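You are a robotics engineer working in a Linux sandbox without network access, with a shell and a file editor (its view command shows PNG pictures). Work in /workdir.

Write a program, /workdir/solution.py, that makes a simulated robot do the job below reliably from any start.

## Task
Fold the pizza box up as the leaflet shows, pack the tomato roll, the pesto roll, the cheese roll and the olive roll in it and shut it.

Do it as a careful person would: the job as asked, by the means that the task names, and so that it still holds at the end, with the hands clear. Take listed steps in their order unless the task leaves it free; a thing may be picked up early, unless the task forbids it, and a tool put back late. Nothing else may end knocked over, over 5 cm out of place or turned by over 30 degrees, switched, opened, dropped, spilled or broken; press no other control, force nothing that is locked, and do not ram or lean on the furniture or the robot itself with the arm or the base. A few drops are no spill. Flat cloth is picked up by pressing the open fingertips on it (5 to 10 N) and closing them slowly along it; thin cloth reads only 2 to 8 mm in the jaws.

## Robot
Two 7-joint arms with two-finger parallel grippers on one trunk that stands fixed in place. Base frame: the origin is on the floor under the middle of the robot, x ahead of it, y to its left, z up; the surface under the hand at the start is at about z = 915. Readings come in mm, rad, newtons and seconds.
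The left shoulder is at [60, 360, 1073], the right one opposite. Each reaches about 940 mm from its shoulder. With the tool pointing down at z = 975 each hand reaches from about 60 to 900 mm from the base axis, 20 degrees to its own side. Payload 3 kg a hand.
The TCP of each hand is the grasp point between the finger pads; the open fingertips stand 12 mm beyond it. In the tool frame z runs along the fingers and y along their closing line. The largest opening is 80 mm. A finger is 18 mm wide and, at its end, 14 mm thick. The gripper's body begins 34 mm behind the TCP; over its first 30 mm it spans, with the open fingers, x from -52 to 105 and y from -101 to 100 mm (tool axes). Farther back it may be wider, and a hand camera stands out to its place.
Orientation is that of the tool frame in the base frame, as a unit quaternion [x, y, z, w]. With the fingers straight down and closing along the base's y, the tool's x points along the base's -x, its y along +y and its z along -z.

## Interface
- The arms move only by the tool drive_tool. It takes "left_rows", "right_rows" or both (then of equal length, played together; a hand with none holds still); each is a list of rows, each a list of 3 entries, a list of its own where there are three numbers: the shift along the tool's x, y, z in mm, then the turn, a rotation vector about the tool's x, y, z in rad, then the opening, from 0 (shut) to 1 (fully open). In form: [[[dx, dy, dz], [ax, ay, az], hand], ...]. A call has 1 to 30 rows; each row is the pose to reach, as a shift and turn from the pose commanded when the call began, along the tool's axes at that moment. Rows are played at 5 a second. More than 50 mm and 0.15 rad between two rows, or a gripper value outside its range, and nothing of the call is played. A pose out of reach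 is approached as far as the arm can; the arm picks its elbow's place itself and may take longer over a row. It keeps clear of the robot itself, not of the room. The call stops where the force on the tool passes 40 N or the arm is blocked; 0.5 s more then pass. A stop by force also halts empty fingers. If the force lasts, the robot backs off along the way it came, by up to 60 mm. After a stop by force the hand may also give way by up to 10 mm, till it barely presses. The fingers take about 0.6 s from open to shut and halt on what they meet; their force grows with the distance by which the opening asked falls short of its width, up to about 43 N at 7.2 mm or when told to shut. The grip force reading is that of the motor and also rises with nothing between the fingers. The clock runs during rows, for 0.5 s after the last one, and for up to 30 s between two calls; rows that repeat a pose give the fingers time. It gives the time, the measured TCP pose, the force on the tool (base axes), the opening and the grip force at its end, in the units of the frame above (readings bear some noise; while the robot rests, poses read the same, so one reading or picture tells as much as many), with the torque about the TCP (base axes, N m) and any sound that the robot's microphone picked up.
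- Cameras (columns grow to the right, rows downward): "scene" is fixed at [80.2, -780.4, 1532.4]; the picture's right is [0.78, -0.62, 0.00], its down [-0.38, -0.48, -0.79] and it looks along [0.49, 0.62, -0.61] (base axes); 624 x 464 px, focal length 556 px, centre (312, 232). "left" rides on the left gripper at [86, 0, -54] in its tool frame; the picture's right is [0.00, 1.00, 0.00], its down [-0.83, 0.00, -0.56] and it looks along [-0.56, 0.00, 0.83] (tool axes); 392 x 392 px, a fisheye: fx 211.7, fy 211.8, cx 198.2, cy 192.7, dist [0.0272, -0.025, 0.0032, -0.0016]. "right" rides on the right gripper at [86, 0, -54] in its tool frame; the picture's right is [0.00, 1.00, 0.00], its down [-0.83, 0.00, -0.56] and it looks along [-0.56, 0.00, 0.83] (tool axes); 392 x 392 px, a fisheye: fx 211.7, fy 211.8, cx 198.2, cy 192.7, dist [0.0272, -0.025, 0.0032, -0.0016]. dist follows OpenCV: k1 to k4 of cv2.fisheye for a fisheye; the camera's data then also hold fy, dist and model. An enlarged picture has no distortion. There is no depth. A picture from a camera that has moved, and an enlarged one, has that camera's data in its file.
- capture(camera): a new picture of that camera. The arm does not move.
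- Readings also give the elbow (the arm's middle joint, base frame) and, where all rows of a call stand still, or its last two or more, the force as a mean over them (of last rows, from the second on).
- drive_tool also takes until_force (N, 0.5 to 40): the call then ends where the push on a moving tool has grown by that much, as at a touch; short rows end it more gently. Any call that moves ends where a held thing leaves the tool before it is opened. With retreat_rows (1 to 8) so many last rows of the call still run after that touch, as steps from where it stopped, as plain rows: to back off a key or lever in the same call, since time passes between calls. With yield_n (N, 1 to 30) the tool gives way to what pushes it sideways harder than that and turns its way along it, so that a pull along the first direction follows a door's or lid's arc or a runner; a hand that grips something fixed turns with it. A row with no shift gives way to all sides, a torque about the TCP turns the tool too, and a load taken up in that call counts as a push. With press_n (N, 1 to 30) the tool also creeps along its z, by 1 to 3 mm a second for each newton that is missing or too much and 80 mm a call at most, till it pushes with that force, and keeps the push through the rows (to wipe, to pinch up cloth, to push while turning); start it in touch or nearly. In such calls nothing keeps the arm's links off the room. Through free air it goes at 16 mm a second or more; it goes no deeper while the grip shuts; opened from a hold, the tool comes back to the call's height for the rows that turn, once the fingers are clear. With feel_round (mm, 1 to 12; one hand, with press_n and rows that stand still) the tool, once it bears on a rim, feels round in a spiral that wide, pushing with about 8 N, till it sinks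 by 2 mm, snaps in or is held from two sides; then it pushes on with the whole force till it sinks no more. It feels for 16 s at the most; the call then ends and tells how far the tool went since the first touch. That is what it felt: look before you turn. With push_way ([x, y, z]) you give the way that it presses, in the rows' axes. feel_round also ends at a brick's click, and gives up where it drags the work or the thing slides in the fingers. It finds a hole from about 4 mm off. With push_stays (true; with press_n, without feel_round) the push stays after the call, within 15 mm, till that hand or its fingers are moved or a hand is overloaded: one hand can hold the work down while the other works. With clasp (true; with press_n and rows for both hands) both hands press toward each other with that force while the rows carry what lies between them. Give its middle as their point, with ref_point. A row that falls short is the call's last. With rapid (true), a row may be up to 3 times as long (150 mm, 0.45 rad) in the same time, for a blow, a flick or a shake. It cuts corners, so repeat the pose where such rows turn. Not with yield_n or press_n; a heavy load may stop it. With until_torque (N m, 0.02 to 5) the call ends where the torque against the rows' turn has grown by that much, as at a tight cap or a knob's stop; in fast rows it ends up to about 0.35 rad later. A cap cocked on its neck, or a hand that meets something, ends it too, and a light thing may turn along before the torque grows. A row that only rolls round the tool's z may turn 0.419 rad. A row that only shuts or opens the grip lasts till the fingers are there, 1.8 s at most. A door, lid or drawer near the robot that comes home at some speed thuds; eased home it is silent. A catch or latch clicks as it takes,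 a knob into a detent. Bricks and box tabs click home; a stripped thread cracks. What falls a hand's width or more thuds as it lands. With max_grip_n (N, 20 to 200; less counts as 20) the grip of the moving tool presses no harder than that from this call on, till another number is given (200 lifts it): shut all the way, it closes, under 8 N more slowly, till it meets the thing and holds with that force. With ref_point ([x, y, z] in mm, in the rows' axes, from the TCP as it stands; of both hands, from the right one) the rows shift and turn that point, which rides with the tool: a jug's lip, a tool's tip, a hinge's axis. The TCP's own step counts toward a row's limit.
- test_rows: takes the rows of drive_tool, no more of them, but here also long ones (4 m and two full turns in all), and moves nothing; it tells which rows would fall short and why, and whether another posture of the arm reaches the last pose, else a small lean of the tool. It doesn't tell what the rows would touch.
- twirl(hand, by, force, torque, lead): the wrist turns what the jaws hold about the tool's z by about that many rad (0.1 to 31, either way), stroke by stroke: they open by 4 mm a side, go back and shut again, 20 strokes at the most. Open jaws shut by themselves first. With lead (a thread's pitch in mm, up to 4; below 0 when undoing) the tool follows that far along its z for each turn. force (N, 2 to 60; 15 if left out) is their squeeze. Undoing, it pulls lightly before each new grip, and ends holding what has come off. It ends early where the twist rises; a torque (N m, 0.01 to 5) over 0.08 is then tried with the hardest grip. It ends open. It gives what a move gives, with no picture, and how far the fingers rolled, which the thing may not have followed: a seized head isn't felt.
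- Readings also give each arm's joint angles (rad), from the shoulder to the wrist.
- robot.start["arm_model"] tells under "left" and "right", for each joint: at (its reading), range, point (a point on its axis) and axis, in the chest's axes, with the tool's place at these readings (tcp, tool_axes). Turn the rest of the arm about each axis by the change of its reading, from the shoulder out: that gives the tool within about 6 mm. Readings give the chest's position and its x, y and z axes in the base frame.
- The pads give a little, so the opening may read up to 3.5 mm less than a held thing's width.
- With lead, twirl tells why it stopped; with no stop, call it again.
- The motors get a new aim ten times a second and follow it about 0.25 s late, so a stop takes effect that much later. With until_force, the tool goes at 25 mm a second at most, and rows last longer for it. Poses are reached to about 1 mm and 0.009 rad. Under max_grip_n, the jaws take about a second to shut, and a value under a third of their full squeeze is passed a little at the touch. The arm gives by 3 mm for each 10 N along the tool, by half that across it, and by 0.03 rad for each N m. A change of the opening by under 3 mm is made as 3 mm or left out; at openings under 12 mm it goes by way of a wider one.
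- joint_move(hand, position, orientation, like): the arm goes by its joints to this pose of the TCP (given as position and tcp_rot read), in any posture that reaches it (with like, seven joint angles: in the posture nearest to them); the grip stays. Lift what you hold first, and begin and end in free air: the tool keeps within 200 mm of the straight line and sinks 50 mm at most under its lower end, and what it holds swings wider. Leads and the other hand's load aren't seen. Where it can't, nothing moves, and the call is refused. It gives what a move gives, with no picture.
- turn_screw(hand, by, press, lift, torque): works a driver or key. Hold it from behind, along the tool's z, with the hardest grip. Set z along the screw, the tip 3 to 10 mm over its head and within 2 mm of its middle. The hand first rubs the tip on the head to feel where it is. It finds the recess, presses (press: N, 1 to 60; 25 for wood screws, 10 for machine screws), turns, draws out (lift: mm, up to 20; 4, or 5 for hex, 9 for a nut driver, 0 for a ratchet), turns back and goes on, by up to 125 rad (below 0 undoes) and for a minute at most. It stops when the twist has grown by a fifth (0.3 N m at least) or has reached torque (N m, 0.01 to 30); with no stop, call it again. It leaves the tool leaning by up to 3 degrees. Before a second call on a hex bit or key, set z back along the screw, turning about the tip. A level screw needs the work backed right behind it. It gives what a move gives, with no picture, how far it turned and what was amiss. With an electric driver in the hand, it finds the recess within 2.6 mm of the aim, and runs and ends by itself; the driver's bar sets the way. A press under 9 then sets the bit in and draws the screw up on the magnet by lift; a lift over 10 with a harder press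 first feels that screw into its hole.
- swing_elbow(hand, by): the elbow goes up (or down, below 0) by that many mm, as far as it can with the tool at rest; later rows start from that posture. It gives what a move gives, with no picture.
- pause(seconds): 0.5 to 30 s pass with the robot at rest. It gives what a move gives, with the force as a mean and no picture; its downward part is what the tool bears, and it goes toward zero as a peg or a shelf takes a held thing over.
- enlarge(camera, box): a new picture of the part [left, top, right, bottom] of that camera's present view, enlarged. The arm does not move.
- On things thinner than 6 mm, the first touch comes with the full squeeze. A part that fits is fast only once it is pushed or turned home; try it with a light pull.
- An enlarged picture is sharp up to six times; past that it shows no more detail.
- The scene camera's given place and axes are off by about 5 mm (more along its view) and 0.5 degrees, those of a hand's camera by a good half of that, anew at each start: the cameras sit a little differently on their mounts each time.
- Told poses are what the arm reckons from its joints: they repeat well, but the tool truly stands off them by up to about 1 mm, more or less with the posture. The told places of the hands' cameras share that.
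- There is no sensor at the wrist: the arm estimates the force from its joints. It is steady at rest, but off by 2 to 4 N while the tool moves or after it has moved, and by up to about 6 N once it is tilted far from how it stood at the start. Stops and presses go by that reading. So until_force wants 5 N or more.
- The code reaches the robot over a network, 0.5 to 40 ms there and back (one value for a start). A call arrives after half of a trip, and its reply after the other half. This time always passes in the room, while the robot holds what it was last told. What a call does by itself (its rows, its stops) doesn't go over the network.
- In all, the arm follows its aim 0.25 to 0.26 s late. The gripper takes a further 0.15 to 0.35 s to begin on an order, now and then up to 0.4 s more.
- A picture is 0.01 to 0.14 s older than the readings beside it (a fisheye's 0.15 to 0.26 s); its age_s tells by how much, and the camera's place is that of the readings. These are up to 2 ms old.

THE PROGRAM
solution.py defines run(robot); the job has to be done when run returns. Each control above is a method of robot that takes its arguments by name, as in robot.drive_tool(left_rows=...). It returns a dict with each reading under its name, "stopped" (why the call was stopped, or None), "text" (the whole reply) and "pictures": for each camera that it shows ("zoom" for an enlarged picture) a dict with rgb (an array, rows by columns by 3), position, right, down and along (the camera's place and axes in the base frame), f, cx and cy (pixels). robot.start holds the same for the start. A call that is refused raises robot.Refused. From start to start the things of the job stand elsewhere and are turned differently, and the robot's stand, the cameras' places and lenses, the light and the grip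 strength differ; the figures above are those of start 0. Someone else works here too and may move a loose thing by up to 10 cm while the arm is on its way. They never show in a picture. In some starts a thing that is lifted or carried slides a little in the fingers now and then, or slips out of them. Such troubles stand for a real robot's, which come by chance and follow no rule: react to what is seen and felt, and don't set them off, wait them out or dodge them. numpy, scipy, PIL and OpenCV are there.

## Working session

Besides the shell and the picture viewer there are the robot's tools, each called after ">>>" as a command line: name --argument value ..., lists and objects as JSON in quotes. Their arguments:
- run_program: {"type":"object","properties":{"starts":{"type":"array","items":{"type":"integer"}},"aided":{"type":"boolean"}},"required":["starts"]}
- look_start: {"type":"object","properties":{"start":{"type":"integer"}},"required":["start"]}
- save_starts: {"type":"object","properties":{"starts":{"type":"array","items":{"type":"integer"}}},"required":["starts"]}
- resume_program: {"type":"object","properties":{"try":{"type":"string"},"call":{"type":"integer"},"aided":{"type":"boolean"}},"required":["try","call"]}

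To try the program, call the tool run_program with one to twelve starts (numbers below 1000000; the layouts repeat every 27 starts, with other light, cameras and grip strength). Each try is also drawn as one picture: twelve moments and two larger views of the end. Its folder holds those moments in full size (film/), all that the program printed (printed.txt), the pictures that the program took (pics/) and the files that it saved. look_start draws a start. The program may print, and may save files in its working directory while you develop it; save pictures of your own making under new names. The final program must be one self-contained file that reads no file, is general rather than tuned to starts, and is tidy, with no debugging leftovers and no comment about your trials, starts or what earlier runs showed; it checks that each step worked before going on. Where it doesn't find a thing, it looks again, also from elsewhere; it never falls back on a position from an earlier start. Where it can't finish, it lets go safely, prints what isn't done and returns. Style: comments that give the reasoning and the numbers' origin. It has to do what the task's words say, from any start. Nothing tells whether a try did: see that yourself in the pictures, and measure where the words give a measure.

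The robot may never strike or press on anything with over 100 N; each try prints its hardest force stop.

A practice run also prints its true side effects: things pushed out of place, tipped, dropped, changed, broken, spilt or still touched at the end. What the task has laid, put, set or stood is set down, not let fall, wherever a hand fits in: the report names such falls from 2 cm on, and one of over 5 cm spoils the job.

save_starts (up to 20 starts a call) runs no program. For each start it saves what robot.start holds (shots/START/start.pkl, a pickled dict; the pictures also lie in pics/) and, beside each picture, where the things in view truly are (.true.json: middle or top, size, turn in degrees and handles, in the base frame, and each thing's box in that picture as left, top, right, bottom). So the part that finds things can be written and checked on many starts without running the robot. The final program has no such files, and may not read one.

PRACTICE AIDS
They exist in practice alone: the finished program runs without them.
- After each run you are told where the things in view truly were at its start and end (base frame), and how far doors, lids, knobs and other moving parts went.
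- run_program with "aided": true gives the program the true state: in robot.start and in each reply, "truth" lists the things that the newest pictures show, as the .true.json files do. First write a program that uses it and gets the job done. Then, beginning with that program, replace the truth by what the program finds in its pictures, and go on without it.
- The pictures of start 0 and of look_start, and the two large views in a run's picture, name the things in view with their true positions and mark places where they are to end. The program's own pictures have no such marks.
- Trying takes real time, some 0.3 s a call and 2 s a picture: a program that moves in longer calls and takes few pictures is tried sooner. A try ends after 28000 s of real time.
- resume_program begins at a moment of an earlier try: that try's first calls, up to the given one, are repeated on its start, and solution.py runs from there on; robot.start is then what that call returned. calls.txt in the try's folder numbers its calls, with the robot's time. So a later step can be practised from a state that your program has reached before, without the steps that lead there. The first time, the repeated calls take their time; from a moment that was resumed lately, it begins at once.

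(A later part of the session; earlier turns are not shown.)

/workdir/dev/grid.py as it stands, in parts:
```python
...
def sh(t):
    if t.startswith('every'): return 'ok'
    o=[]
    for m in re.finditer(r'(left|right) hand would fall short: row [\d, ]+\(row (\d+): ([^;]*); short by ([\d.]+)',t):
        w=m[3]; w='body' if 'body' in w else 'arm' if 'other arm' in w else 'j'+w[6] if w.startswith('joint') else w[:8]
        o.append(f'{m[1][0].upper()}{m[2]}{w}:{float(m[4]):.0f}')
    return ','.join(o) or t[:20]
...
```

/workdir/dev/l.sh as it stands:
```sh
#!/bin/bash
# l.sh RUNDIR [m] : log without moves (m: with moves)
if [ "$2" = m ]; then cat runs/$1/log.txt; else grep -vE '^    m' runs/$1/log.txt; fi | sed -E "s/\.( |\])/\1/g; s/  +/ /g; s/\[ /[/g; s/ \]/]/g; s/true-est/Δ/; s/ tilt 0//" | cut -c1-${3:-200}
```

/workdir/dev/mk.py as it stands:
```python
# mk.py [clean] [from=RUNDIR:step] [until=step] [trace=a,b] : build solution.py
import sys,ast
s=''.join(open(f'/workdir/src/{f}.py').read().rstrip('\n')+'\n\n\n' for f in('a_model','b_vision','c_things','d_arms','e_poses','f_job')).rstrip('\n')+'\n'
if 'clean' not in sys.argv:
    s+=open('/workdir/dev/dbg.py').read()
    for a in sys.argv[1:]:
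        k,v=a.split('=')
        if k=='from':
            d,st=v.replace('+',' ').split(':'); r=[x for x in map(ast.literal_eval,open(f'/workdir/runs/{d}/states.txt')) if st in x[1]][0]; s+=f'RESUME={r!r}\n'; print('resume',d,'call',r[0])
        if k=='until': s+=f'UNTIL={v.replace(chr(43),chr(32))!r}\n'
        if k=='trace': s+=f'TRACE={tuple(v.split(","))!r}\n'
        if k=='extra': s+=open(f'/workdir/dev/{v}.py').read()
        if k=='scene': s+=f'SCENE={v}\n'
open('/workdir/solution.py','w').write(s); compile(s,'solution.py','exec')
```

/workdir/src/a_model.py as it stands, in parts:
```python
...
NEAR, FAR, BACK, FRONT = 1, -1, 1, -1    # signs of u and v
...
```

```bash
cd /workdir && sed -i 's/by=450/by=400/; s/^PARTS = .*/PARTS = [(725, -241), (720, -190)]/' dev/x5.py && python3 dev/mk.py extra=x5
```

```text
(no output)
```

>>> run_program --starts '[1,2]' --aided true

```text
start 1: the program ran to its end; ended at 300 s after 96 calls; force stops 0; side effects: none; picture: runs/068_start1/film.png
truly, at the start (base frame, mm): pizza box middle [725.0, -241.0, 916.0], turned -167.0 degrees; tomato roll middle [766.0, 122.0, 929.0], turned -95.0 degrees; pizza box inside top [725.0, -242.0, 918.0], turned -167.0 degrees; pesto roll middle [774.0, 206.0, 929.0], turned -25.0 degrees; cheese roll middle [682.0, 130.0, 929.0], turned 45.0 degrees; olive roll middle [690.0, 213.0, 929.0], turned 115.0 degrees; pizza box right front ear middle [591.0, -152.0, 916.0], turned to -0.0 degrees (shut 90.0, open 0.0); pizza box right side middle [617.0, -266.0, 916.0], turned to 0.0 degrees (shut 90.0, open 0.0); small baking tin middle [728.0, 168.0, 920.0], turned -95.0 degrees; pizza box front wall middle [699.0, -128.0, 916.0], turned to -0.0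 degrees (shut 90.0, open 0.0); pizza box wall top middle [692.0, -101.0, 916.0], turned to -0.0 degrees (shut 90.0, open 0.0); pizza box inner wall middle [686.0, -75.0, 916.0], turned to 0.0 degrees (shut 90.0, open 0.0); pizza box right back ear middle [644.0, -378.0, 916.0], turned to 0.0 degrees (shut 90.0, open 0.0); toaster browning dial middle [877.0, 110.0, 953.0], turned to 100.0 degrees (shut 0.0, open 250.0); pizza box left front ear middle [806.0, -101.0, 916.0], turned to -0.0 degrees (shut 90.0, open 0.0); pizza box back wall middle [751.0, -353.0, 916.0], turned to -0.0 degrees (shut 90.0, open 0.0)
truly, at the end (base frame, mm): pizza box middle [725.0, -241.0, 916.0], turned -167.0 degrees; tomato roll middle [766.0, 122.0, 929.0], turned -95.0 degrees; pizza box inside top [725.0, -242.0, 918.0], turned -167.0 degrees; pesto roll middle [774.0, 206.0, 929.0], turned -25.0 degrees; cheese roll middle [682.0, 130.0, 929.0], turned 45.0 degrees; olive roll middle [690.0, 213.0, 929.0], turned 115.0 degrees; pizza box right front ear middle [591.0, -152.0, 916.0], turned to -0.0 degrees (shut 90.0, open 0.0); pizza box right side middle [617.0, -266.0, 916.0], turned to 0.0 degrees (shut 90.0, open 0.0); pizza box right lid wing middle [679.0, -487.0, 916.0], turned to 0.0 degrees (shut 90.0, open 0.0); cracker box flap middle [758.0, -660.0, 1125.0], turned to -0.0 degrees (shut 0.0, open 190.0); cracker box middle [758.0, -665.0, 1020.0], turned 180.0 degrees; pizza box right back ear middle [644.0, -378.0, 916.0], turned to 0.0 degrees (shut 90.0, open 0.0); pizza box lid middle [776.0, -461.0, 916.0], turned to 0.0 degrees (shut 90.0, open 0.0); pizza box lid flap middle [800.0, -564.0, 916.0], turned to 0.0 degrees (shut 90.0, open 0.0); pizza box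 front wall middle [699.0, -128.0, 916.0], turned to -0.0 degrees (shut 90.0, open 0.0); pizza box wall top middle [692.0, -101.0, 916.0], turned to -0.0 degrees (shut 90.0, open 0.0)
truly, parts that move: pizza box right front ear turns from 90 (shut) to 0 (open) degrees: -0 at the start, -0 to -0 on the way, -0 at the end; pizza box right side turns from 90 (shut) to 0 (open) degrees: 0 at the start, 0 to 0 on the way, 0 at the end; pizza box front wall turns from 90 (shut) to 0 (open) degrees: -0 at the start, -0 to -0 on the way, -0 at the end; pizza box wall top turns from 90 (shut) to 0 (open) degrees: -0 at the start, -0 to -0 on the way, -0 at the end; pizza box inner wall turns from 90 (shut) to 0 (open) degrees: 0 at the start, 0 to 0 on the way, 0 at the end; pizza box right back ear turns from 90 (shut) to 0 (open) degrees: 0 at the start, 0 to 0 on the way, 0 at the end; toaster browning dial turns from 0 (shut) to 250 (open) degrees: 100 at the start, 100 to 100 on the way, 100 at the end; pizza box left front ear turns from 90 (shut) to 0 (open) degrees: -0 at the start, -0 to -0 on the way, -0 at the end

start 2: the program ran to its end; ended at 303 s after 96 calls; force stops 0; side effects: none; picture: runs/068_start2/film.png
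truly, at the start (base frame, mm): pizza box middle [720.0, -190.0, 916.0], turned 178.0 degrees; tomato roll middle [769.0, 129.0, 929.0], turned -89.0 degrees; pizza box inside top [720.0, -191.0, 918.0], turned 178.0 degrees; pesto roll middle [767.0, 213.0, 929.0], turned -19.0 degrees; cheese roll middle [685.0, 127.0, 929.0], turned 51.0 degrees; olive roll middle [683.0, 211.0, 929.0], turned 121.0 degrees; pizza box right side middle [609.0, -185.0, 916.0], turned to 0.0 degrees (shut 90.0, open 0.0); pizza box right front ear middle [614.0, -68.0, 916.0], turned to -0.0 degrees (shut 90.0, open 0.0); pizza box right back ear middle [605.0, -300.0, 916.0], turned to 0.0 degrees (shut 90.0, open 0.0); pizza box front wall middle [725.0, -74.0, 916.0], turned to -0.0 degrees (shut 90.0, open 0.0); pizza box wall top middle [726.0, -47.0, 916.0], turned to -0.0 degrees (shut 90.0, open 0.0); pizza box inner wall middle [727.0, -20.0, 916.0], turned to 0.0 degrees (shut 90.0, open 0.0); pizza box back wall middle [715.0, -305.0, 916.0], turned to -0.0 degrees (shut 90.0, open 0.0); small baking tin middle [726.0, 170.0, 920.0], turned -89.0 degrees; pizza box left side middle [831.0, -194.0, 916.0], turned to 0.0 degrees (shut 90.0, open 0.0); pizza box right lid wing middle [610.0, -415.0, 916.0], turned to 0.0 degrees (shut 90.0, open 0.0)
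truly, at the end (base frame, mm): pizza box middle [720.0, -190.0, 916.0], turned 178.0 degrees; tomato roll middle [769.0, 129.0, 929.0], turned -89.0 degrees; pizza box inside top [720.0, -191.0, 918.0], turned 178.0 degrees; pesto roll middle [767.0, 213.0, 929.0], turned -19.0 degrees; cheese roll middle [685.0, 127.0, 929.0], turned 51.0 degrees; olive roll middle [683.0, 211.0, 929.0], turned 121.0 degrees; pizza box right side middle [609.0, -185.0, 916.0], turned to 0.0 degrees (shut 90.0, open 0.0); pizza box right back ear middle [605.0, -300.0, 916.0], turned to 0.0 degrees (shut 90.0, open 0.0); cracker box flap middle [758.0, -610.0, 1125.0], turned to -0.0 degrees (shut 0.0, open 190.0); cracker box middle [758.0, -615.0, 1020.0], turned 180.0 degrees; pizza box lid flap middle [707.0, -522.0, 916.0], turned to 0.0 degrees (shut 90.0, open 0.0); pizza box right lid wing middle [610.0, -415.0, 916.0], turned to 0.0 degrees (shut 90.0, open 0.0); pizza box right front ear middle [614.0, -68.0, 916.0], turned to -0.0 degrees (shut 90.0, open 0.0); pizza box lid middle [711.0, -416.0, 916.0], turned to 0.0 degrees (shut 90.0, open 0.0); sugar box flap middle [723.0, -785.0, 1085.0], turned to -0.0 degrees (shut 0.0, open 190.0); sugar box middle [722.0, -789.0, 1000.0], turned 172.0 degrees
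truly, parts that move: pizza box right side turns from 90 (shut) to 0 (open) degrees: 0 at the start, 0 to 0 on the way, 0 at the end; pizza box right front ear turns from 90 (shut) to 0 (open) degrees: -0 at the start, -0 to -0 on the way, -0 at the end; pizza box right back ear turns from 90 (shut) to 0 (open) degrees: 0 at the start, 0 to 0 on the way, 0 at the end; pizza box front wall turns from 90 (shut) to 0 (open) degrees: -0 at the start, -0 to -0 on the way, -0 at the end; pizza box wall top turns from 90 (shut) to 0 (open) degrees: -0 at the start, -0 to -0 on the way, -0 at the end; pizza box inner wall turns from 90 (shut) to 0 (open) degrees: 0 at the start, 0 to 0 on the way, 0 at the end; pizza box back wall turns from 90 (shut) to 0 (open) degrees: -0 at the start, -0 to -0 on the way, -0 at the end; pizza box left side turns from 90 (shut) to 0 (open) degrees: 0 at the start, 0 to 0 on the way, 0 at the end
```

```bash
cd /workdir && for s in 1 2; do cut -c1-190 runs/068_start$s/log.txt | sed 's/left hand//; s/another posture of the arm reaches the last pose//; s/short by//; s/  */ /g' | tr '\n' '|' | sed 's/|==/\n==/g'; echo; done
```

```text
== 285 -90 slant 6| back [-260,384,1013] q5 0.3 q4 2.7 swing 2.8s e0.4 : row 1 [-64,220,1341] q5 -1.3 q4 2.6| grip [-52,204,1337] q5 -1.5 q4 2.6 hold [-52,204,1337] q5 -1.5 q4 2.6| lift [246,464,1320] q5 -1.4 q4 2.6 lower [0,241,1371] q5 -1.5 q4 2.7| swing 1.6s e0.6 : row 1 [46,240,1377] q5 -1.6 q4 2.7 slide [35,240,1376] q5 -1.6 q4 2.7| near [242,424,1336] q5 -0.6 q4 2.5
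== 385 -90 slant 6| back [0,192,1347] q5 -1.6 q4 2.6 swing 1.0s e0.3 : row 1 [26,194,1352] q5 -1.7 q4 2.6| grip [21,178,1341] q5 -1.8 q4 2.6 hold [21,178,1341] q5 -1.8 q4 2.6| lift [166,426,1375] q5 -1.3 q4 2.4 lower [54,224,1370] q5 -1.8 q4 2.6| swing 0.8s e0.6 : row 1 [54,224,1370] q5 -1.8 q4 2.6 slide [50,223,1369] q5 -1.8 q4 2.6| near [177,334,1377] q5 -0.0 q4 2.3
== 285 -160 slant 10| back [-256,333,997] q5 0.2 q4 2.6 swing 2.8s e0.6 : row 1 [-71,196,1324] q5 -1.4 q4 2.5| grip [-59,179,1317] q5 -1.5 q4 2.5 hold [-58,179,1318] q5 -1.5 q4 2.5| lift [196,395,1368] q5 -1.3 q4 2.4 lower [-20,207,1351] q5 -1.5 q4 2.5| swing 1.0s e0.8 : row 1 [4,207,1356] q5 -1.6 q4 2.5 slide [-5,207,1354] q5 -1.5 q4 2.5| near [82,269,1386] q5 0.5 q4 2.4
== 385 -160 slant 10| back [-12,170,1329] q5 -1.7 q4 2.5 swing 1.0s e0.8 : row 1 [12,171,1335] q5 -1.7 q4 2.5| grip [6,153,1320] q5 -1.8 q4 2.4 hold [7,153,1320] q5 -1.8 q4 2.4| lift [128,340,1392] q5 -1.1 q4 2.3 lower [36,188,1350] q5 -1.8 q4 2.4| swing 1.1s e0.7 : row 1 [63,195,1355] q5 -1.8 q4 2.4 slide [41,189,1351] q5 -1.8 q4 2.4| near [114,230,1368] q5 0.5 q4 2.2
== 285 -230 slant 15| back [-70,172,1306] q5 -1.5 q4 2.3 swing 0.9s e0.5 : row 1 [-50,168,1313] q5 -1.5 q4 2.3| grip [-57,154,1297] q5 -1.6 q4 2.3 hold [-57,154,1297] q5 -1.6 q4 2.3| lift [112,314,1392] q5 -1.1 q4 2.3 lower [-26,176,1329] q5 -1.6 q4 2.3| swing 0.9s e0.6 : row 1 [-7,176,1335] q5 -1.6 q4 2.3 slide [-19,177,1331] q5 -1.6 q4 2.3| near [83,224,1369] q5 0.6 q4 2.2
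== 385 -230 slant 15| back [-19,148,1309] q5 -1.7 q4 2.3 swing 1.3s e0.9 : row 1 [39,151,1323] q5 -1.8 q4 2.3| grip [20,132,1303] q5 -1.8 q4 2.2 hold [20,132,1304] q5 -1.8 q4 2.2| lift [100,267,1384] q5 -0.9 q4 2.2 lower [28,156,1326] q5 -1.8 q4 2.3| swing 1.0s e0.5 : row 1 [52,162,1332] q5 -1.9 q4 2.3 slide [27,155,1325] q5 -1.8 q4 2.3| near [129,200,1349] q5 0.6 q4 2.0
== 285 -300 slant 20| back [-74,149,1283] q5 -1.5 q4 2.2 swing 1.1s e0.9 : row 1 [-28,141,1299] q5 -1.6 q4 2.2| grip [-51,128,1274] q5 -1.6 q4 2.1 hold [-51,128,1274] q5 -1.6 q4 2.1| lift [74,245,1379] q5 -0.9 q4 2.1 lower [-27,145,1303] q5 -1.6 q4 2.1| swing 1.3s e0.5 : row 1 [34,147,1319] q5 -1.7 q4 2.1 slide [-2,146,1312] q5 -1.7 q4 2.1| near [101,189,1348] q5 0.7 q4 2.1
== 385 -300 slant 20| back [-22,126,1286] q5 -1.8 q4 2.2 swing 1.2s e0.8 : row 1 [25,128,1300] q5 -1.9 q4 2.2| grip [3,107,1271] q5 -1.8 q4 2.0 hold [3,107,1271] q5 -1.8 q4 2.0| lift [99,214,1363] q5 -0.7 q4 2.0 lower [-14,117,1279] q5 -1.7 q4 2.1| swing 1.2s e0.4 : row 1 [46,130,1305] q5 -1.9 q4 2.1 slide [23,125,1297] q5 -1.8 q4 2.1| near [136,165,1324] q5 0.7 q4 1.9|
== 335 -90 slant 6| back [73,195,1355] q5 -1.6 q4 2.6 swing 0.8s e1.1 : row 1 [72,195,1355] q5 -1.6 q4 2.6| grip [93,196,1354] q5 -1.8 q4 2.6 hold [93,196,1354] q5 -1.8 q4 2.6| lift [62,392,1398] q5 -1.0 q4 2.5 lower [87,242,1376] q5 -1.7 q4 2.7| swing 0.8s e0.5 : row 1 [87,242,1376] q5 -1.7 q4 2.7 slide [87,242,1376] q5 -1.7 q4 2.7| near [106,307,1392] q5 0.3 q4 2.5
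== 435 -90 slant 6| back [-85,170,1295] q5 -1.6 q4 2.6 swing 1.7s e0.7 : row 1 [53,188,1351] q5 -1.8 q4 2.6| grip [39,166,1335] q5 -1.9 q4 2.5 hold [40,166,1335] q5 -1.9 q4 2.5| lift [149,391,1386] q5 -1.2 q4 2.4 lower [65,211,1363] q5 -1.9 q4 2.5| swing 0.9s e0.7 : row 1 [65,211,1363] q5 -1.9 q4 2.5 slide [65,211,1364] q5 -1.9 q4 2.5| near [124,242,1371] q5 0.4 q4 2.2
== 335 -160 slant 10| back [-34,182,1330] q5 -1.5 q4 2.5 swing 1.1s e0.7 : row 1 [-8,179,1337] q5 -1.6 q4 2.5| grip [-23,165,1322] q5 -1.7 q4 2.4 hold [-23,166,1322] q5 -1.7 q4 2.4| lift [156,375,1385] q5 -1.3 q4 2.4 lower [12,198,1353] q5 -1.7 q4 2.5| swing 1.2s e0.6 : row 1 [39,202,1358] q5 -1.7 q4 2.5 slide [17,199,1354] q5 -1.7 q4 2.5| near [97,250,1378] q5 0.5 q4 2.3
== 435 -160 slant 10| back [10,159,1326] q5 -1.8 q4 2.4 swing 0.9s e1.0 : row 1 [26,162,1330] q5 -1.8 q4 2.4| grip [22,139,1311] q5 -1.9 q4 2.4 hold [22,140,1311] q5 -1.9 q4 2.4| lift [116,304,1390] q5 -1.0 q4 2.2 lower [47,174,1341] q5 -1.9 q4 2.4| swing 1.1s e0.9 : row 1 [70,182,1347] q5 -1.9 q4 2.4 slide [52,175,1342] q5 -1.9 q4 2.4| near [132,208,1353] q5 0.6 q4 2.0
== 335 -230 slant 15| back [-39,160,1312] q5 -1.6 q4 2.3 swing 1.0s e1.3 : row 1 [-20,158,1317] q5 -1.6 q4 2.3| grip [-28,141,1299] q5 -1.7 q4 2.3 hold [-28,141,1299] q5 -1.7 q4 2.3| lift [101,292,1390] q5 -1.0 q4 2.2 lower [2,167,1330] q5 -1.7 q4 2.3| swing 1.1s e1.3 : row 1 [27,170,1336] q5 -1.7 q4 2.3 slide [7,167,1331] q5 -1.7 q4 2.3| near [103,211,1360] q5 0.6 q4 2.1
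== 435 -230 slant 15| back [2,138,1305] q5 -1.8 q4 2.3 swing 1.4s e0.7 : row 1 [63,147,1321] q5 -1.9 q4 2.3| grip [44,124,1299] q5 -1.9 q4 2.2 hold [44,124,1299] q5 -1.9 q4 2.2| lift [109,245,1375] q5 -0.8 q4 2.1 lower [39,142,1315] q5 -1.9 q4 2.2| swing 1.3s e0.7 : row 1 [92,161,1330] q5 -2.0 q4 2.2 slide [62,150,1323] q5 -1.9 q4 2.2| near [152,188,1335] q5 0.6 q4 1.9
== 335 -300 slant 20| back [-49,137,1285] q5 -1.7 q4 2.2 swing 1.2s e0.9 : row 1 [0,134,1301] q5 -1.8 q4 2.2| grip [-25,117,1274] q5 -1.7 q4 2.1 hold [-25,117,1274] q5 -1.7 q4 2.1| lift [85,231,1372] q5 -0.8 q4 2.1 lower [-13,135,1298] q5 -1.7 q4 2.1| swing 1.3s e0.7 : row 1 [42,142,1315] q5 -1.8 q4 2.1 slide [4,137,1305] q5 -1.7 q4 2.1| near [117,178,1338] q5 0.7 q4 2.0
== 435 -300 slant 20| back [-1,115,1280] q5 -1.9 q4 2.1 swing 1.2s e1.2 : row 1 [46,122,1296] q5 -2.0 q4 2.1| grip [27,97,1263] q5 -1.9 q4 2.0 hold [27,97,1263] q5 -1.9 q4 2.0| lift [118,199,1351] q5 -0.6 q4 1.9 lower [-69,81,1183] q5 -1.6 q4 2.0| swing 1.8s e0.8 : row 1 [79,127,1301] q5 -2.0 q4 2.0 slide [40,114,1287] q5 -1.9 q4 2.0| near [157,154,1307] q5 0.7 q4 1.7|
```

```bash
cd /workdir && bash dev/l.sh 064_start1 m 210 | awk '/== shut the lid/,0' | head -52 | cut -c1-210
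```

```text
== shut the lid call 357 t 654
 m358 look:863 t656 R [33.8 180.1 274.3] e [-0.2 0.1 0.3] F [-0.8 0.2 1] w 79.8 g 0.0 
 #359 fit ok [650.3 -85.1 179] share 0.86 doubt 0.5 back:35/34.6 Δ u 1.3 v -3.1 yaw -0.0 | back=35 Fbe=84 Fwing=89 Fside=89 flap=55 Nbe=88 Nwing=91 Nside=89 top=87
 m360 shut:1488 t661 R [0.4 318.2 59.7] e [0.4 1 0.5] F [-0.2 0.7 1.4] w 79.8 g 0.1 
 m361 shut:1489 t666 L [-0.1 -113.8 38.6] e [-0.1 0.7 0.4] F [-1.9 -1.5 0.8] w 80.1 g 0.0 
 m362 shut:1491 t667 L [-0.4 -97.9 38.1] e [-0.4 -0.4 -0.1] F [-4.2 -0.4 -0.9] w 80.1 g 0.0 
 m363 bend_lid:1441 t670 R [0 137.8 196.9] e [0 0 0.6] F [-0.8 1.8 1] w 79.8 g 0.1 
 m364 bend_lid:1442 t673 R [0.3 100.3 113.5] e [0.3 0.4 -0.2] F [-0.6 1.5 1.5] w 79.8 g 0.0 
 m365 bend_lid:1443 t677 R [0.1 45.1 88.5] e [0.1 1 0.5] F [-1.7 2.7 4.4] w 79.8 g 0.0 
 m366 bend_lid:1444 t680 R [-0.4 250.1 106.6] e [-0.4 -0 0.5] F [-0.4 0.2 1.8] w 79.8 g 0.0 
 m367 lower_lid:1457 t684 R [-0.3 197.3 67.6] e [-0.3 1 0.1] F [-1.3 1.7 1] w 79.8 g 0.0 
 m368 lower_lid:1458 t686 R [0.3 113.6 80.5] e [0.3 0.2 -0.1] F [0.9 2.2 2.4] w 79.8 g 0.1 
 m369 lower_lid:1459 t688 R [0.3 61.4 78.3] e [0.3 0.1 0.3] F [-0.4 3.7 0.6] w 79.6 g 0.0 
 m370 lower_lid:1461 t690 R [0.4 59.3 52.6] e [0.4 0.9 0.2] F [-1.2 2.4 4] w 79.6 g 0.0 
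 m371 tuck_flap:1470 t692 L [0.4 -104.7 94.6] e [0.4 -0.4 1] F [-2 -0.5 0.7] w 80.1 g 0.1 
 m372 tuck_flap:1472 t695 L [-0.6 -83 78.6] e [-0.6 -2.5 -0.1] F [-2.2 -5.5 0.7] w 80.1 g 0.0 
 m373 tuck_flap:1474 t697 L [-0.8 -86.6 61.8] e [-0.8 -1.5 1.9] F [-1.8 -5.1 4.6] w 80.1 g 0.1 R [-0.1 59.4 51.7] e [-0.1 3 3.3] F [1 5.9 8.8] w 79.6 g 0.0 
 m374 tuck_flap:1476 t699 L [-0.2 -105.3 62.2] e [-0.2 -0.2 0.3] F [-1.6 1 -0.8] w 80.1 g 0.1 
 m375 tuck_flap:1477 t702 L [-0.6 -68.5 97] e [-0.6 -1.3 0.4] F [-2.2 0.6 -0.1] w 80.1 g 0.2 
 m376 tuck_flap:1479 t703 L [-0.2 -67.7 96.4] e [-0.2 -0.6 40.7] F [-1.1 0.8 2.2] w 80.1 g 0.1 STOP stopped in row 3 (left hand): the force on the tool changed by as much as was asked; the commanded pose now li
 m377 tuck_flap:1481 t704 L [-0.1 -154.5 192.2] e [-0.1 0.7 -0.5] F [-1.3 -0 0.3] w 80.1 g 0.1 R [-0.5 71.1 253.5] e [-0.5 -0.4 -0.1] F [-0.6 0.2 1] w 79.8 g 0.0 
 m378 look:863 t706 R [43.6 39.4 193.7] e [-0.4 -0.6 -0.3] F [-1.1 0.3 1.3] w 79.8 g 0.1 
 #379 fit ok [650 -73.5 179.1] share 0.80 doubt 0.4 lid:91/81.0 back:79/86.2 Δ u 1.9 v 4.5 yaw -0.1 | back=86 front=89 inner=90 Ffe=90 lid=81 flap=88 Nbe=89 Nwing=91 Nside=89 top=89
!! shut the lid: the look shows it undone
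 m380 look:863 t709 R [33.5 179.4 273.6] e [-0.5 -0.6 -0.4] F [-1.4 -0.1 0.4] w 79.8 g 0.1 
 #381 fit ok [650 -76 179] share 0.65 doubt 0.5 back:73/ Δ u 2.0 v 2.0 yaw -0.0 | front=89 inner=90 Ffe=90 Fwing=89 lid=81 flap=88 Nfe=90 Nwing=91 top=89
 m382 shut:1488 t714 R [-1.4 315.9 209] e [-1.4 -1.2 -0.2] F [-1.3 1.3 1.9] w 79.8 g 0.0 
 m383 shut:1489 t718 L [-0.1 -115.5 38.3] e [-0.1 -1 0.1] F [-1.8 -0.3 0.8] w 80.1 g 0.1 
 m384 shut:1491 t719 L [-0.8 -98.5 38.3] e [-0.8 -1 0.1] F [-2.2 -0.9 0.9] w 80.1 g 0.0 
 m385 lower_lid:1457 t722 R [-0.6 196.4 67] e [-0.6 0 -0.6] F [-0.9 0.9 2.2] w 79.8 g 0.1 
 m386 lower_lid:1458 t724 R [-0.1 113.9 79.9] e [-0.1 0.4 -0.7] F [1.1 2.3 0.2] w 79.8 g 0.0 
 m387 lower_lid:1459 t727 R [-1.2 61.1 77.4] e [-1.2 -0.3 -0.6] F [-0.7 0.2 1.5] w 79.8 g 0.0 
 m388 lower_lid:1461 t729 R [-2.6 62 66.6] e [-2.6 3.6 14.2] F [-1.4 1.8 2] w 79.8 g 0.5 STOP stopped in row 8 (right hand): the force on the tool passed its limit at 40 N (the readings are from after the 
!! shut the lid: stopped in row 8 (right hand): the force on the tool passed its limit at 40 N (the readings are from after the stop); the commanded pose is now the measured one
 m389 withdraw:1553 t730 R [-2.5 63.2 67.1] e [0.1 1.2 0.5] F [-1.6 -0.4 2] w 80.1 g 0.0 
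 m390 withdraw:1553 t731 R [-2.7 86.2 111.7] e [0.1 0.7 0.9] F [-0.2 -0.3 1.7] w 80.1 g 0.0 
 m391 withdraw:1553 t732 R [-2.1 87.9 215.7] e [0.6 2.4 0.7] F [0.3 -0.7 1.4] w 80.1 g 0.1 
 m392 rest:859 t735 R [70.1 402.8 261.5] e [0.1 2.8 -2.5] F [-1.8 -0.7 0.8] w 80.1 g 0.1 
 m393 withdraw:1553 t736 L [-0.3 -98.2 37.4] e [0.2 0.3 0.1] F [-3.3 -0.2 -0.7] w 80.1 g 0.0 
 m394 withdraw:1553 t738 L [-0.6 -140.2 63] e [-0 1.3 0.3] F [-3 -1.5 -0.6] w 80.1 g 0.0 
 m395 withdraw:1553 t740 L [-0.4 -140.3 215] e [0.1 1.3 -0] F [-2.4 -0.8 -0.1] w 80.1 g 0.0 
 m396 rest:859 t744 L [70.6 -498.5 264.3] e [0.6 1.5 0.3] F [-0.4 0.2 -0.4] w 80.1 g 0.1 
 m397 look:863 t747 R [45.1 42.1 194.5] e [1.1 2.1 0.5] F [-1.8 0.1 1] w 80.1 g 0.1 
 #398 fit ok [650.1 -73.9 178.9] share 0.81 doubt 0.4 lid:90/80.9 back:80/86.2 Δ u 2.1 v 2.2 yaw 0.1 | back=86 Fbe=89 Fwing=89 lid=81 flap=88 Nbe=89 Nfe=90 Nwing=91 Nside=89 top=89
 m399 look:863 t750 R [33.8 180.9 272.8] e [-0.2 0.9 -1.2] F [-0.7 0.2 1.5] w 80.1 g 0.0 
 #400 fit ok [650.1 -75.8 178.4] share 0.74 doubt 0.5 back:73/86.2 Δ u 2.1 v 0.3 yaw 0.6 | back=86 Fbe=89 Fwing=89 Fside=89 lid=81 flap=88 Nbe=89 Nwing=91 Nside=89 top=89
 m401 shut:1488 t754 R [-0.5 317.8 207.2] e [-0.5 0.6 -2] F [-1.2 1.1 2.3] w 80.1 g 0.1 
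 m402 shut:1489 t760 L [0.2 -113.8 38.3] e [0.2 0.7 0.1] F [-2.1 -0.3 0.3] w 80.1 g 0.0 
 m403 shut:1491 t761 L [-0.4 -97.2 38.1] e [-0.4 0.3 -0.1] F [-2.6 -1.4 1] w 80.1 g 0.0 
 m404 lower_lid:1457 t764 R [-1 194.8 66.7] e [-1 -1.6 -0.8] F [-0.3 0.8 1.4] w 80.1 g 0.1 
 m405 lower_lid:1458 t766 R [-1 112.4 80.2] e [-1 -1.1 -0.4] F [-1.2 1.8 0.8] w 80.1 g 0.0 
 m406 lower_lid:1459 t769 R [-0.7 59.4 78.1] e [-0.7 -1.9 0.1] F [-0.9 1.4 1.3] w 80.1 g 0.1 
```

View /workdir/runs/064_start1/film.png

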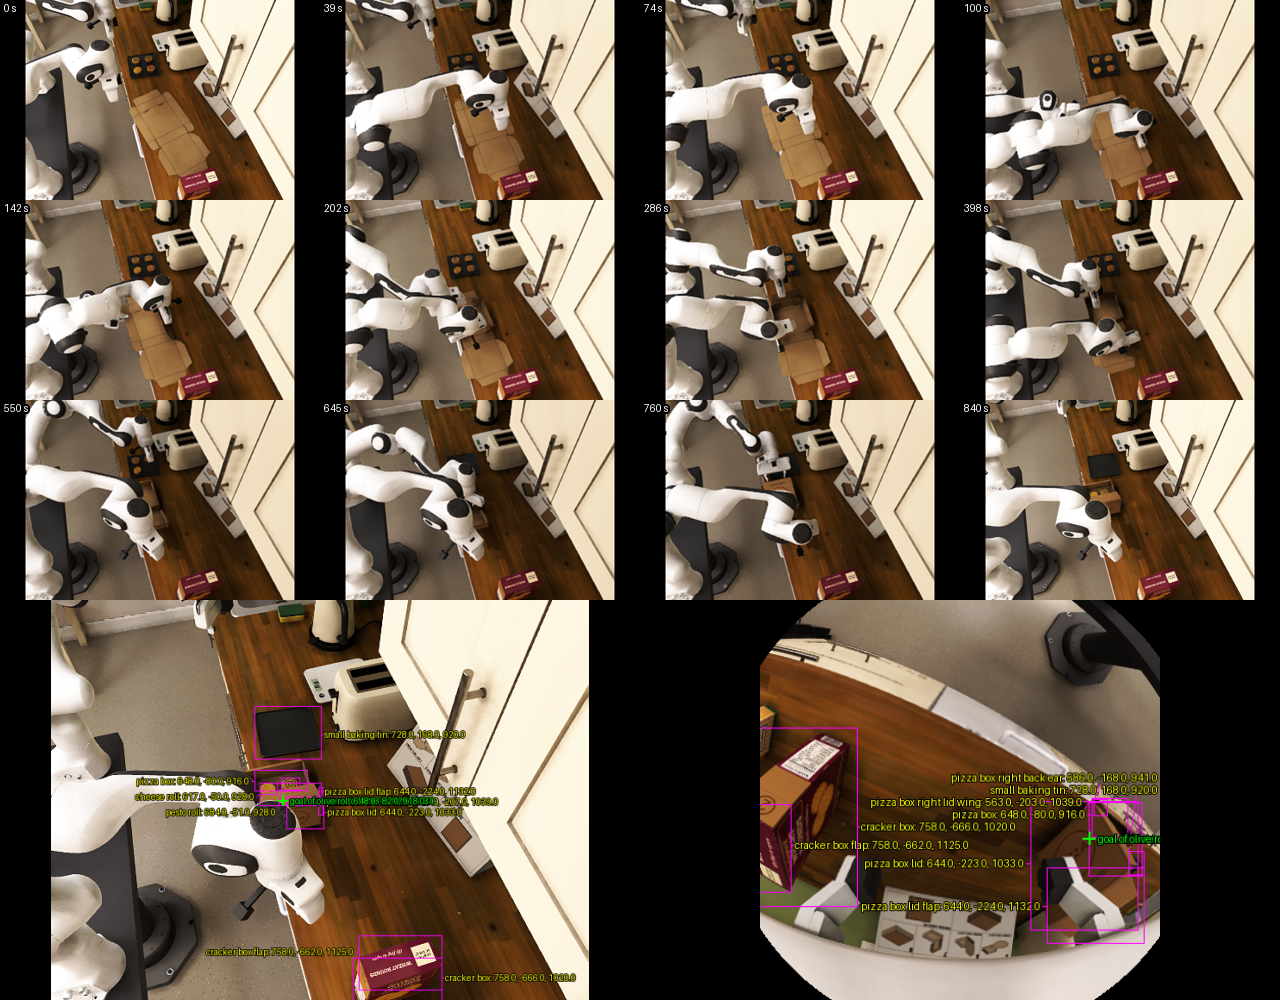

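```bash
cd /workdir && for r in 064_start8 059_start6 059_start7; do bash dev/l.sh $r m 170 | awk '/== shut the lid/,0' | grep -E "fit|tuck|lower_lid" | sed -E 's/ w [0-9.]+ g [0-9.]+//g; s/t[0-9]+ //' | cut -c1-150 | grep -v "tuck_flap:14\(70\|76\|77\|81\)\|lower_lid:145[78]"; done; python3 dev/mk.py from=064_start1:shut+the trace=lower_lid,tuck_flap,bend_lid,shut
```

```text
 #373 fit ok [647.5 -223.7 179.6] share 0.83 doubt 0.5 back:35/34.4 Δ u 1.5 v -1.7 yaw 0.4 | back=34 Fbe=90 Fwing=90 Fside=89 lid=-1 flap=58 Nbe=86 Nw
 m383 lower_lid:1459 R [0 61.7 78.1] e [0 0.4 0.1] F [-0.5 2.9 0.9] 
 m384 lower_lid:1461 R [-0.4 59.3 52.7] e [-0.4 1 0.3] F [-0.1 2.4 1.5] 
 m386 tuck_flap:1472 L [-0.7 -82.4 79] e [-0.7 -1.9 0.4] F [0.3 -6.7 0.5] 
 m387 tuck_flap:1474 L [-0.4 -86.9 59.8] e [-0.4 -1.8 -0.1] F [-0.1 -4.8 0.9] R [-0.2 57.4 49.4] e [-0.2 1.1 1] F [0.4 4.3 2.5] 
 m390 tuck_flap:1479 L [-0.2 -67.3 56.1] e [-0.2 -0.1 0.5] F [0.3 -0.1 0.3] 
 #393 fit ok [647.7 -223.8 179.2] share 0.88 doubt 0.4 lid:87/93.0 back:91/87.4 Δ u 0.8 v -1.8 yaw -0.2 | back=87 front=89 inner=93 lid=93 flap=87 Nbe
 #343 fit ok [378 -214 179.3] share 0.91 doubt 0.5 back:35/35.0 Δ u 1.0 v -3.0 yaw -0.3 | back=35 Fbe=90 Fwing=90 Fside=89 flap=56 Nbe=89 Nwing=91 Nsi
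 m351 lower_lid:1456 R [0.5 196.6 67.6] e [0.5 0.2 0] F [0.4 0.2 -1.3] 
 m354 lower_lid:1460 R [0.2 58.8 53] e [0.2 0.5 0.6] F [0.3 0.4 -0.3] 
 m355 tuck_flap:1469 L [0.1 -104.5 94.2] e [0.1 -0.1 0.6] F [-3.1 0.3 -1.6] 
 m356 tuck_flap:1471 L [-0.7 -82.2 79.3] e [-0.7 -1.7 0.7] F [-1.3 -6.6 0.5] 
 m357 tuck_flap:1473 L [-0.3 -86.3 60.5] e [-0.3 -1.2 0.6] F [-3.6 -2 1.4] R [0.1 57.4 49.3] e [0.1 1.1 0.9] F [-0.7 2.8 1] 
 m358 tuck_flap:1475 L [-0.5 -105.7 62.7] e [-0.5 -0.6 0.8] F [-2.3 0.4 -0.9] 
 m360 tuck_flap:1478 L [0.3 -67 56.1] e [0.3 0.1 0.5] F [-2.8 -0.8 2] 
 m361 tuck_flap:1480 L [-0.5 -155.1 192.5] e [-0.5 0.1 -0.1] F [-3.6 -0.7 0.3] R [0.9 71.4 253.7] e [0.9 -0 0] F [-0.4 -0.1 -1.3] 
 #363 fit ok [378.7 -213.4 179] share 0.90 doubt 0.4 lid:87/93.2 back:91/87.4 Δ u 1.7 v -2.4 yaw 0.0 | back=87 front=89 inner=94 Fbe=90 Ffe=90 lid=93 
 #346 fit ok [621.4 -68 181] share 0.85 doubt 0.5 back:36/35.2 Δ u -2.6 v -1.0 yaw 0.0 | back=35 Fbe=88 Fwing=91 Fside=89 flap=61 Nbe=88 Nwing=91 Nsid
 m354 lower_lid:1456 R [-0.4 195.8 67.5] e [-0.4 -0.6 -0.1] F [0.9 0.4 -2.4] 
 m357 lower_lid:1460 R [0.5 58.8 53.2] e [0.5 0.4 0.8] F [1.4 3.8 2.7] 
 m358 tuck_flap:1469 L [0.1 -104.9 94.3] e [0.1 -0.5 0.6] F [-0.2 -2.9 -0.4] 
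 m359 tuck_flap:1471 L [-0.6 -82.6 79.6] e [-0.6 -2.1 1] F [0.8 -7 -0.8] 
 m360 tuck_flap:1473 L [-0.4 -86.3 60.9] e [-0.4 -1.2 1] F [1.2 -4.2 0.4] R [-0.6 57.6 49.2] e [-0.6 1.2 0.8] F [-0.6 4 -1.1] 
 m361 tuck_flap:1475 L [0.1 -105.5 62.5] e [0.1 -0.4 0.6] F [1.3 -2.9 -0.5] 
 m363 tuck_flap:1478 L [-0 -67.6 56.1] e [-0 -0.5 0.5] F [1.9 -2.9 0.9] 
 m364 tuck_flap:1480 L [0.4 -155.7 193.1] e [0.4 -0.5 0.5] F [1.5 -1.9 -1.2] R [1 71.7 254.3] e [1 0.2 0.7] F [1.1 1.6 -2.4] 
 #366 fit ok [624 -66.9 180.6] share 0.90 doubt 0.4 lid:89/93.4 back:90/87.4 Δ u -0.1 v -1.9 yaw 0.4 | back=87 front=89 inner=93 lid=93 flap=86 Nbe=90
resume 064_start1 call 357
```

>>> resume_program --try "064_start1" --call 357 --aided true

```text
start 1: the program ran to its end; ended at 844 s after 128 calls; force stops 3, the hardest at 42 N; side effects: none; picture: runs/069_start1/film.png
truly, at the start (base frame, mm): pizza box middle [725.0, -241.0, 916.0], turned -167.0 degrees; tomato roll middle [766.0, 122.0, 929.0], turned -95.0 degrees; pizza box inside top [725.0, -242.0, 918.0], turned -167.0 degrees; pesto roll middle [774.0, 206.0, 929.0], turned -25.0 degrees; cheese roll middle [682.0, 130.0, 929.0], turned 45.0 degrees; olive roll middle [690.0, 213.0, 929.0], turned 115.0 degrees; pizza box right front ear middle [591.0, -152.0, 916.0], turned to -0.0 degrees (shut 90.0, open 0.0); pizza box right side middle [617.0, -266.0, 916.0], turned to 0.0 degrees (shut 90.0, open 0.0); small baking tin middle [728.0, 168.0, 920.0], turned -95.0 degrees; pizza box front wall middle [699.0, -128.0, 916.0], turned to -0.0 degrees (shut 90.0, open 0.0); pizza box wall top middle [692.0, -101.0, 916.0], turned to -0.0 degrees (shut 90.0, open 0.0); pizza box inner wall middle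 [686.0, -75.0, 916.0], turned to 0.0 degrees (shut 90.0, open 0.0); pizza box right back ear middle [644.0, -378.0, 916.0], turned to 0.0 degrees (shut 90.0, open 0.0); toaster browning dial middle [877.0, 110.0, 953.0], turned to 100.0 degrees (shut 0.0, open 250.0); pizza box left front ear middle [806.0, -101.0, 916.0], turned to -0.0 degrees (shut 90.0, open 0.0); pizza box back wall middle [751.0, -353.0, 916.0], turned to -0.0 degrees (shut 90.0, open 0.0)
truly, at the end (base frame, mm): pizza box middle [650.0, -83.0, 916.0], turned 179.0 degrees; tomato roll middle [618.0, -120.0, 928.0], turned -143.0 degrees; pizza box inside top [650.0, -84.0, 918.0], turned 179.0 degrees; pesto roll middle [686.0, -54.0, 928.0], turned -73.0 degrees; cheese roll middle [619.0, -53.0, 928.0], turned 89.0 degrees; olive roll middle [684.0, -122.0, 928.0], turned 160.0 degrees; cracker box flap middle [758.0, -662.0, 1125.0], turned to -0.0 degrees (shut 0.0, open 190.0); pizza box lid flap middle [647.0, -236.0, 1131.0], turned to 53.7 degrees (shut 90.0, open 0.0); pizza box lid middle [647.0, -230.0, 1031.0], turned to 38.0 degrees (shut 90.0, open 0.0); cracker box middle [758.0, -666.0, 1020.0], turned -179.0 degrees; pizza box right lid wing middle [565.0, -211.0, 1039.0], turned to 89.8 degrees (shut 90.0, open 0.0); pizza box left lid wing middle [730.0, -215.0, 1039.0], turned to 88.5 degrees (shut 90.0, open 0.0); small baking tin middle [728.0, 168.0, 920.0], turned -95.0 degrees; pizza box back wall middle [648.0, -193.0, 932.0], turned to 39.3 degrees (shut 90.0, open 0.0); pizza box right back ear middle [588.0, -170.0, 941.0], turned to 87.5 degrees (shut 90.0, open 0.0); kettle switch middle [914.0, 527.0, 953.0], turned to 0.0 degrees (shut 0.0, open 14.0)
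truly, parts that move: pizza box right front ear turns from 90 (shut) to 0 (open) degrees: -0 at the start, -0 to 124.8 on the way, 89.6 at the end; pizza box right side turns from 90 (shut) to 0 (open) degrees: 0 at the start, -0.2 to 98.2 on the way, 89 at the end; pizza box front wall turns from 90 (shut) to 0 (open) degrees: -0 at the start, -0 to 90.6 on the way, 89.4 at the end; pizza box wall top turns from 90 (shut) to 0 (open) degrees: -0 at the start, -0 to 97.6 on the way, 87.3 at the end; pizza box inner wall turns from 90 (shut) to 0 (open) degrees: 0 at the start, 0 to 109.2 on the way, 91.9 at the end; pizza box right back ear turns from 90 (shut) to 0 (open) degrees: 0 at the start, 0 to 151 on the way, 87.5 at the end; toaster browning dial turns from 0 (shut) to 250 (open) degrees: 100 at the start, 100 to 100 on the way, 100 at the end; pizza box left front ear turns from 90 (shut) to 0 (open) degrees: -0 at the start, -1.8 to 129.2 on the way, 89.6 at the end
shut the lid: the look shows it undone
shut the lid: stopped in row 6 (right hand): the force on the tool passed its limit at 42 N (the readings are from after the stop); the commanded pose is now the measured
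shut the lid: stopped in row 8 (right hand): the force on the tool passed its limit at 40 N (the readings are from after the stop); the commanded pose is now the measured
shut the lid: stopped in row 8 (right hand): the force on the tool passed its limit at 40 N (the readings are from after the stop); the commanded pose is now the measured
Gave up, as it has failed 4 times.  Not done: shut the lid
```

```bash
cd /workdir; bash dev/l.sh 069_start1 m 200 | sed -E 's/ w [0-9.]+ g [0-9.]+//g; s/t[0-9]+ //' | head -44 | cut -c1-150
```

```text
== shut the lid call 358 t 655
 m359 look:863 R [34.3 179.9 273.8] e [0.3 -0.1 -0.2] F [-2.1 0.5 1.3] 
 #360 fit ok [650.7 -85.3 178.9] share 0.88 doubt 0.5 back:35/34.6 Δ u 1.7 v -3.3 yaw 0.1 | back=35 Fbe=84 Fwing=89 Fside=89 flap=55 Nbe=88 Nwing=91 N
 m361 shut:1488 R [-0.5 317.4 58.8] e [-0.5 0.2 -0.4] F [-0.7 0.5 1.6] 
 > back=35 Fbe=84 Fwing=89 Fside=89 flap=55 Nbe=88 Nwing=91
 m363 shut:1489 L [0 -114.2 38.6] e [0 0.3 0.4] F [-3.8 0.4 0.1] 
 > front=89 inner=92 Ffe=90 Fside=89 flap=55 Nfe=90 Nside=89 top=87
 m365 shut:1491 L [-0.2 -98.1 38.5] e [-0.2 -0.6 0.3] F [-0.5 -0.9 -1.1] 
 > front=89 inner=92 Ffe=90 Fwing=89 Fside=89 lid=-1 flap=55 Nfe=90 Nside=89 top=87
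 m367 bend_lid:1441 R [0.3 138.1 196.7] e [0.3 0.3 0.4] F [-1 0.9 1.7] 
 > front=89 inner=92 Ffe=90 Fwing=89 Fside=89 lid=5 flap=55 Nfe=90 Nwing=91 top=87
 m369 bend_lid:1442 R [0.6 100.1 113.8] e [0.6 0.3 0.1] F [-0.3 2.7 1.3] 
 > back=84 front=89 inner=92 Fbe=89 Ffe=90 Fwing=89 lid=10 Nfe=90 Nwing=91 top=87
 m371 bend_lid:1443 R [0.2 44.7 87.7] e [0.2 0.6 -0.3] F [-1.6 3.8 3.9] 
 > back=90 front=89 inner=92 Fbe=90 Ffe=90 Fwing=89 lid=53 Nfe=90 Nwing=91 top=87
 m373 bend_lid:1444 R [0 250.8 106.6] e [0 0.6 0.5] F [-0.8 -0.6 2.1] 
 > front=89 inner=92 Ffe=90 Fwing=89 Fside=89 lid=25 flap=55 Nfe=90 Nside=89 top=87
 m375 lower_lid:1457 R [-0.1 197.2 67.2] e [-0.1 0.8 -0.4] F [-1.5 2.5 1.7] 
 > back=55 front=89 inner=92 Fbe=87 Ffe=90 Fwing=89 lid=28 Nfe=90 Nwing=91 top=87
 m377 lower_lid:1458 R [0.1 113.4 80.6] e [0.1 -0 -0] F [-0.5 3 2.1] 
 > back=84 front=89 inner=92 Fbe=89 Ffe=90 Fwing=89 lid=36 Nbe=89 Nfe=90 top=87
 m379 lower_lid:1459 R [0.8 61.7 78.1] e [0.8 0.4 0.1] F [-1.1 3.5 1.9] 
 > back=90 front=89 inner=92 Fbe=90 Ffe=90 Fwing=89 lid=55 Nbe=90 Nfe=90 top=87
 m381 lower_lid:1461 R [0.3 59.4 52.5] e [0.3 1 0.1] F [-1.5 3.6 4.2] 
 > back=90 front=89 inner=92 Fbe=90 Ffe=90 lid=73 flap=55 Nbe=90 Nfe=90 top=87
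 m383 tuck_flap:1470 L [-0.7 -105.8 93.2] e [-0.7 -1.4 -0.4] F [-1.5 -2.5 -0.7] 
 > back=90 front=89 inner=92 Fbe=90 Ffe=90 lid=72 flap=55 Nbe=90 Nfe=90 top=87
 m385 tuck_flap:1472 L [-0.6 -82.9 78.6] e [-0.6 -2.4 -0] F [-2.5 -5.2 1] 
 > back=86 front=89 inner=92 Fbe=89 Ffe=90 lid=78 flap=88 Nbe=89 Nfe=90 top=87
 m387 tuck_flap:1474 L [-0.8 -87.8 62.3] e [-0.8 -2.7 2.4] F [-2.2 -4.7 4.1] R [0.3 59 52.4] e [0.3 2.6 3.9] F [1.6 6.8 10.9] 
 > back=87 front=89 inner=92 Fbe=89 Ffe=90 lid=80 flap=88 Nbe=89 Nfe=90 top=87
 m389 tuck_flap:1476 L [0.2 -105.6 62.2] e [0.2 -0.5 0.3] F [-1.6 0.4 -0.2] 
 > back=89 front=89 inner=92 Fbe=90 Ffe=90 lid=78 flap=90 Nbe=90 Nfe=90 top=87
 m391 tuck_flap:1477 L [0.1 -67 97.9] e [0.1 0.1 1.2] F [-2.6 -0.2 1.5] 
 > back=88 front=89 inner=92 Fbe=90 Ffe=90 lid=78 flap=90 Nbe=90 Nfe=90 top=87
 m393 tuck_flap:1479 L [0.4 -66.6 96.8] e [0.4 0.6 41.2] F [-1.4 1.5 0.1] STOP stopped in row 3 (left hand): the force on the tool changed by as much 
 > back=89 front=89 inner=92 Fbe=90 Ffe=90 lid=78 flap=56 Nbe=90 Nfe=90 top=87
 m395 tuck_flap:1481 L [0.3 -155.9 192.9] e [0.3 -0.8 0.3] F [-1.4 -0.3 -0.6] R [0.1 71.2 253.2] e [0.1 -0.2 -0.4] F [-0.8 0.6 1.4] 
 > front=89 inner=92 Ffe=90 Fwing=89 lid=45 flap=55 Nfe=90 Nwing=91 top=87
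 m397 look:863 R [43.8 40.1 195] e [-0.2 0.1 1] F [-1.9 0.5 3] 
 #398 fit ok [650 -88.1 179.8] share 0.72 doubt 0.5 lid:91/79.0 back:13/ Δ u 2.1 v -3.1 yaw -0.8 tilt 2 | front=89 inner=92 Ffe=90 Fwing=89 lid=79 fla
!! shut the lid: the look shows it undone
 m399 look:863 R [33.3 179.9 273.3] e [-0.7 -0.1 -0.7] F [-1.4 -0.9 -0.5] 
 #400 fit ok [651.4 -69.7 177.9] share 0.65 doubt 0.6 back:-7/ Δ u 2.8 v 15.4 yaw 1.1 | front=89 inner=92 Ffe=90 Fwing=89 lid=44 flap=56 Nfe=90 Nwing=
```

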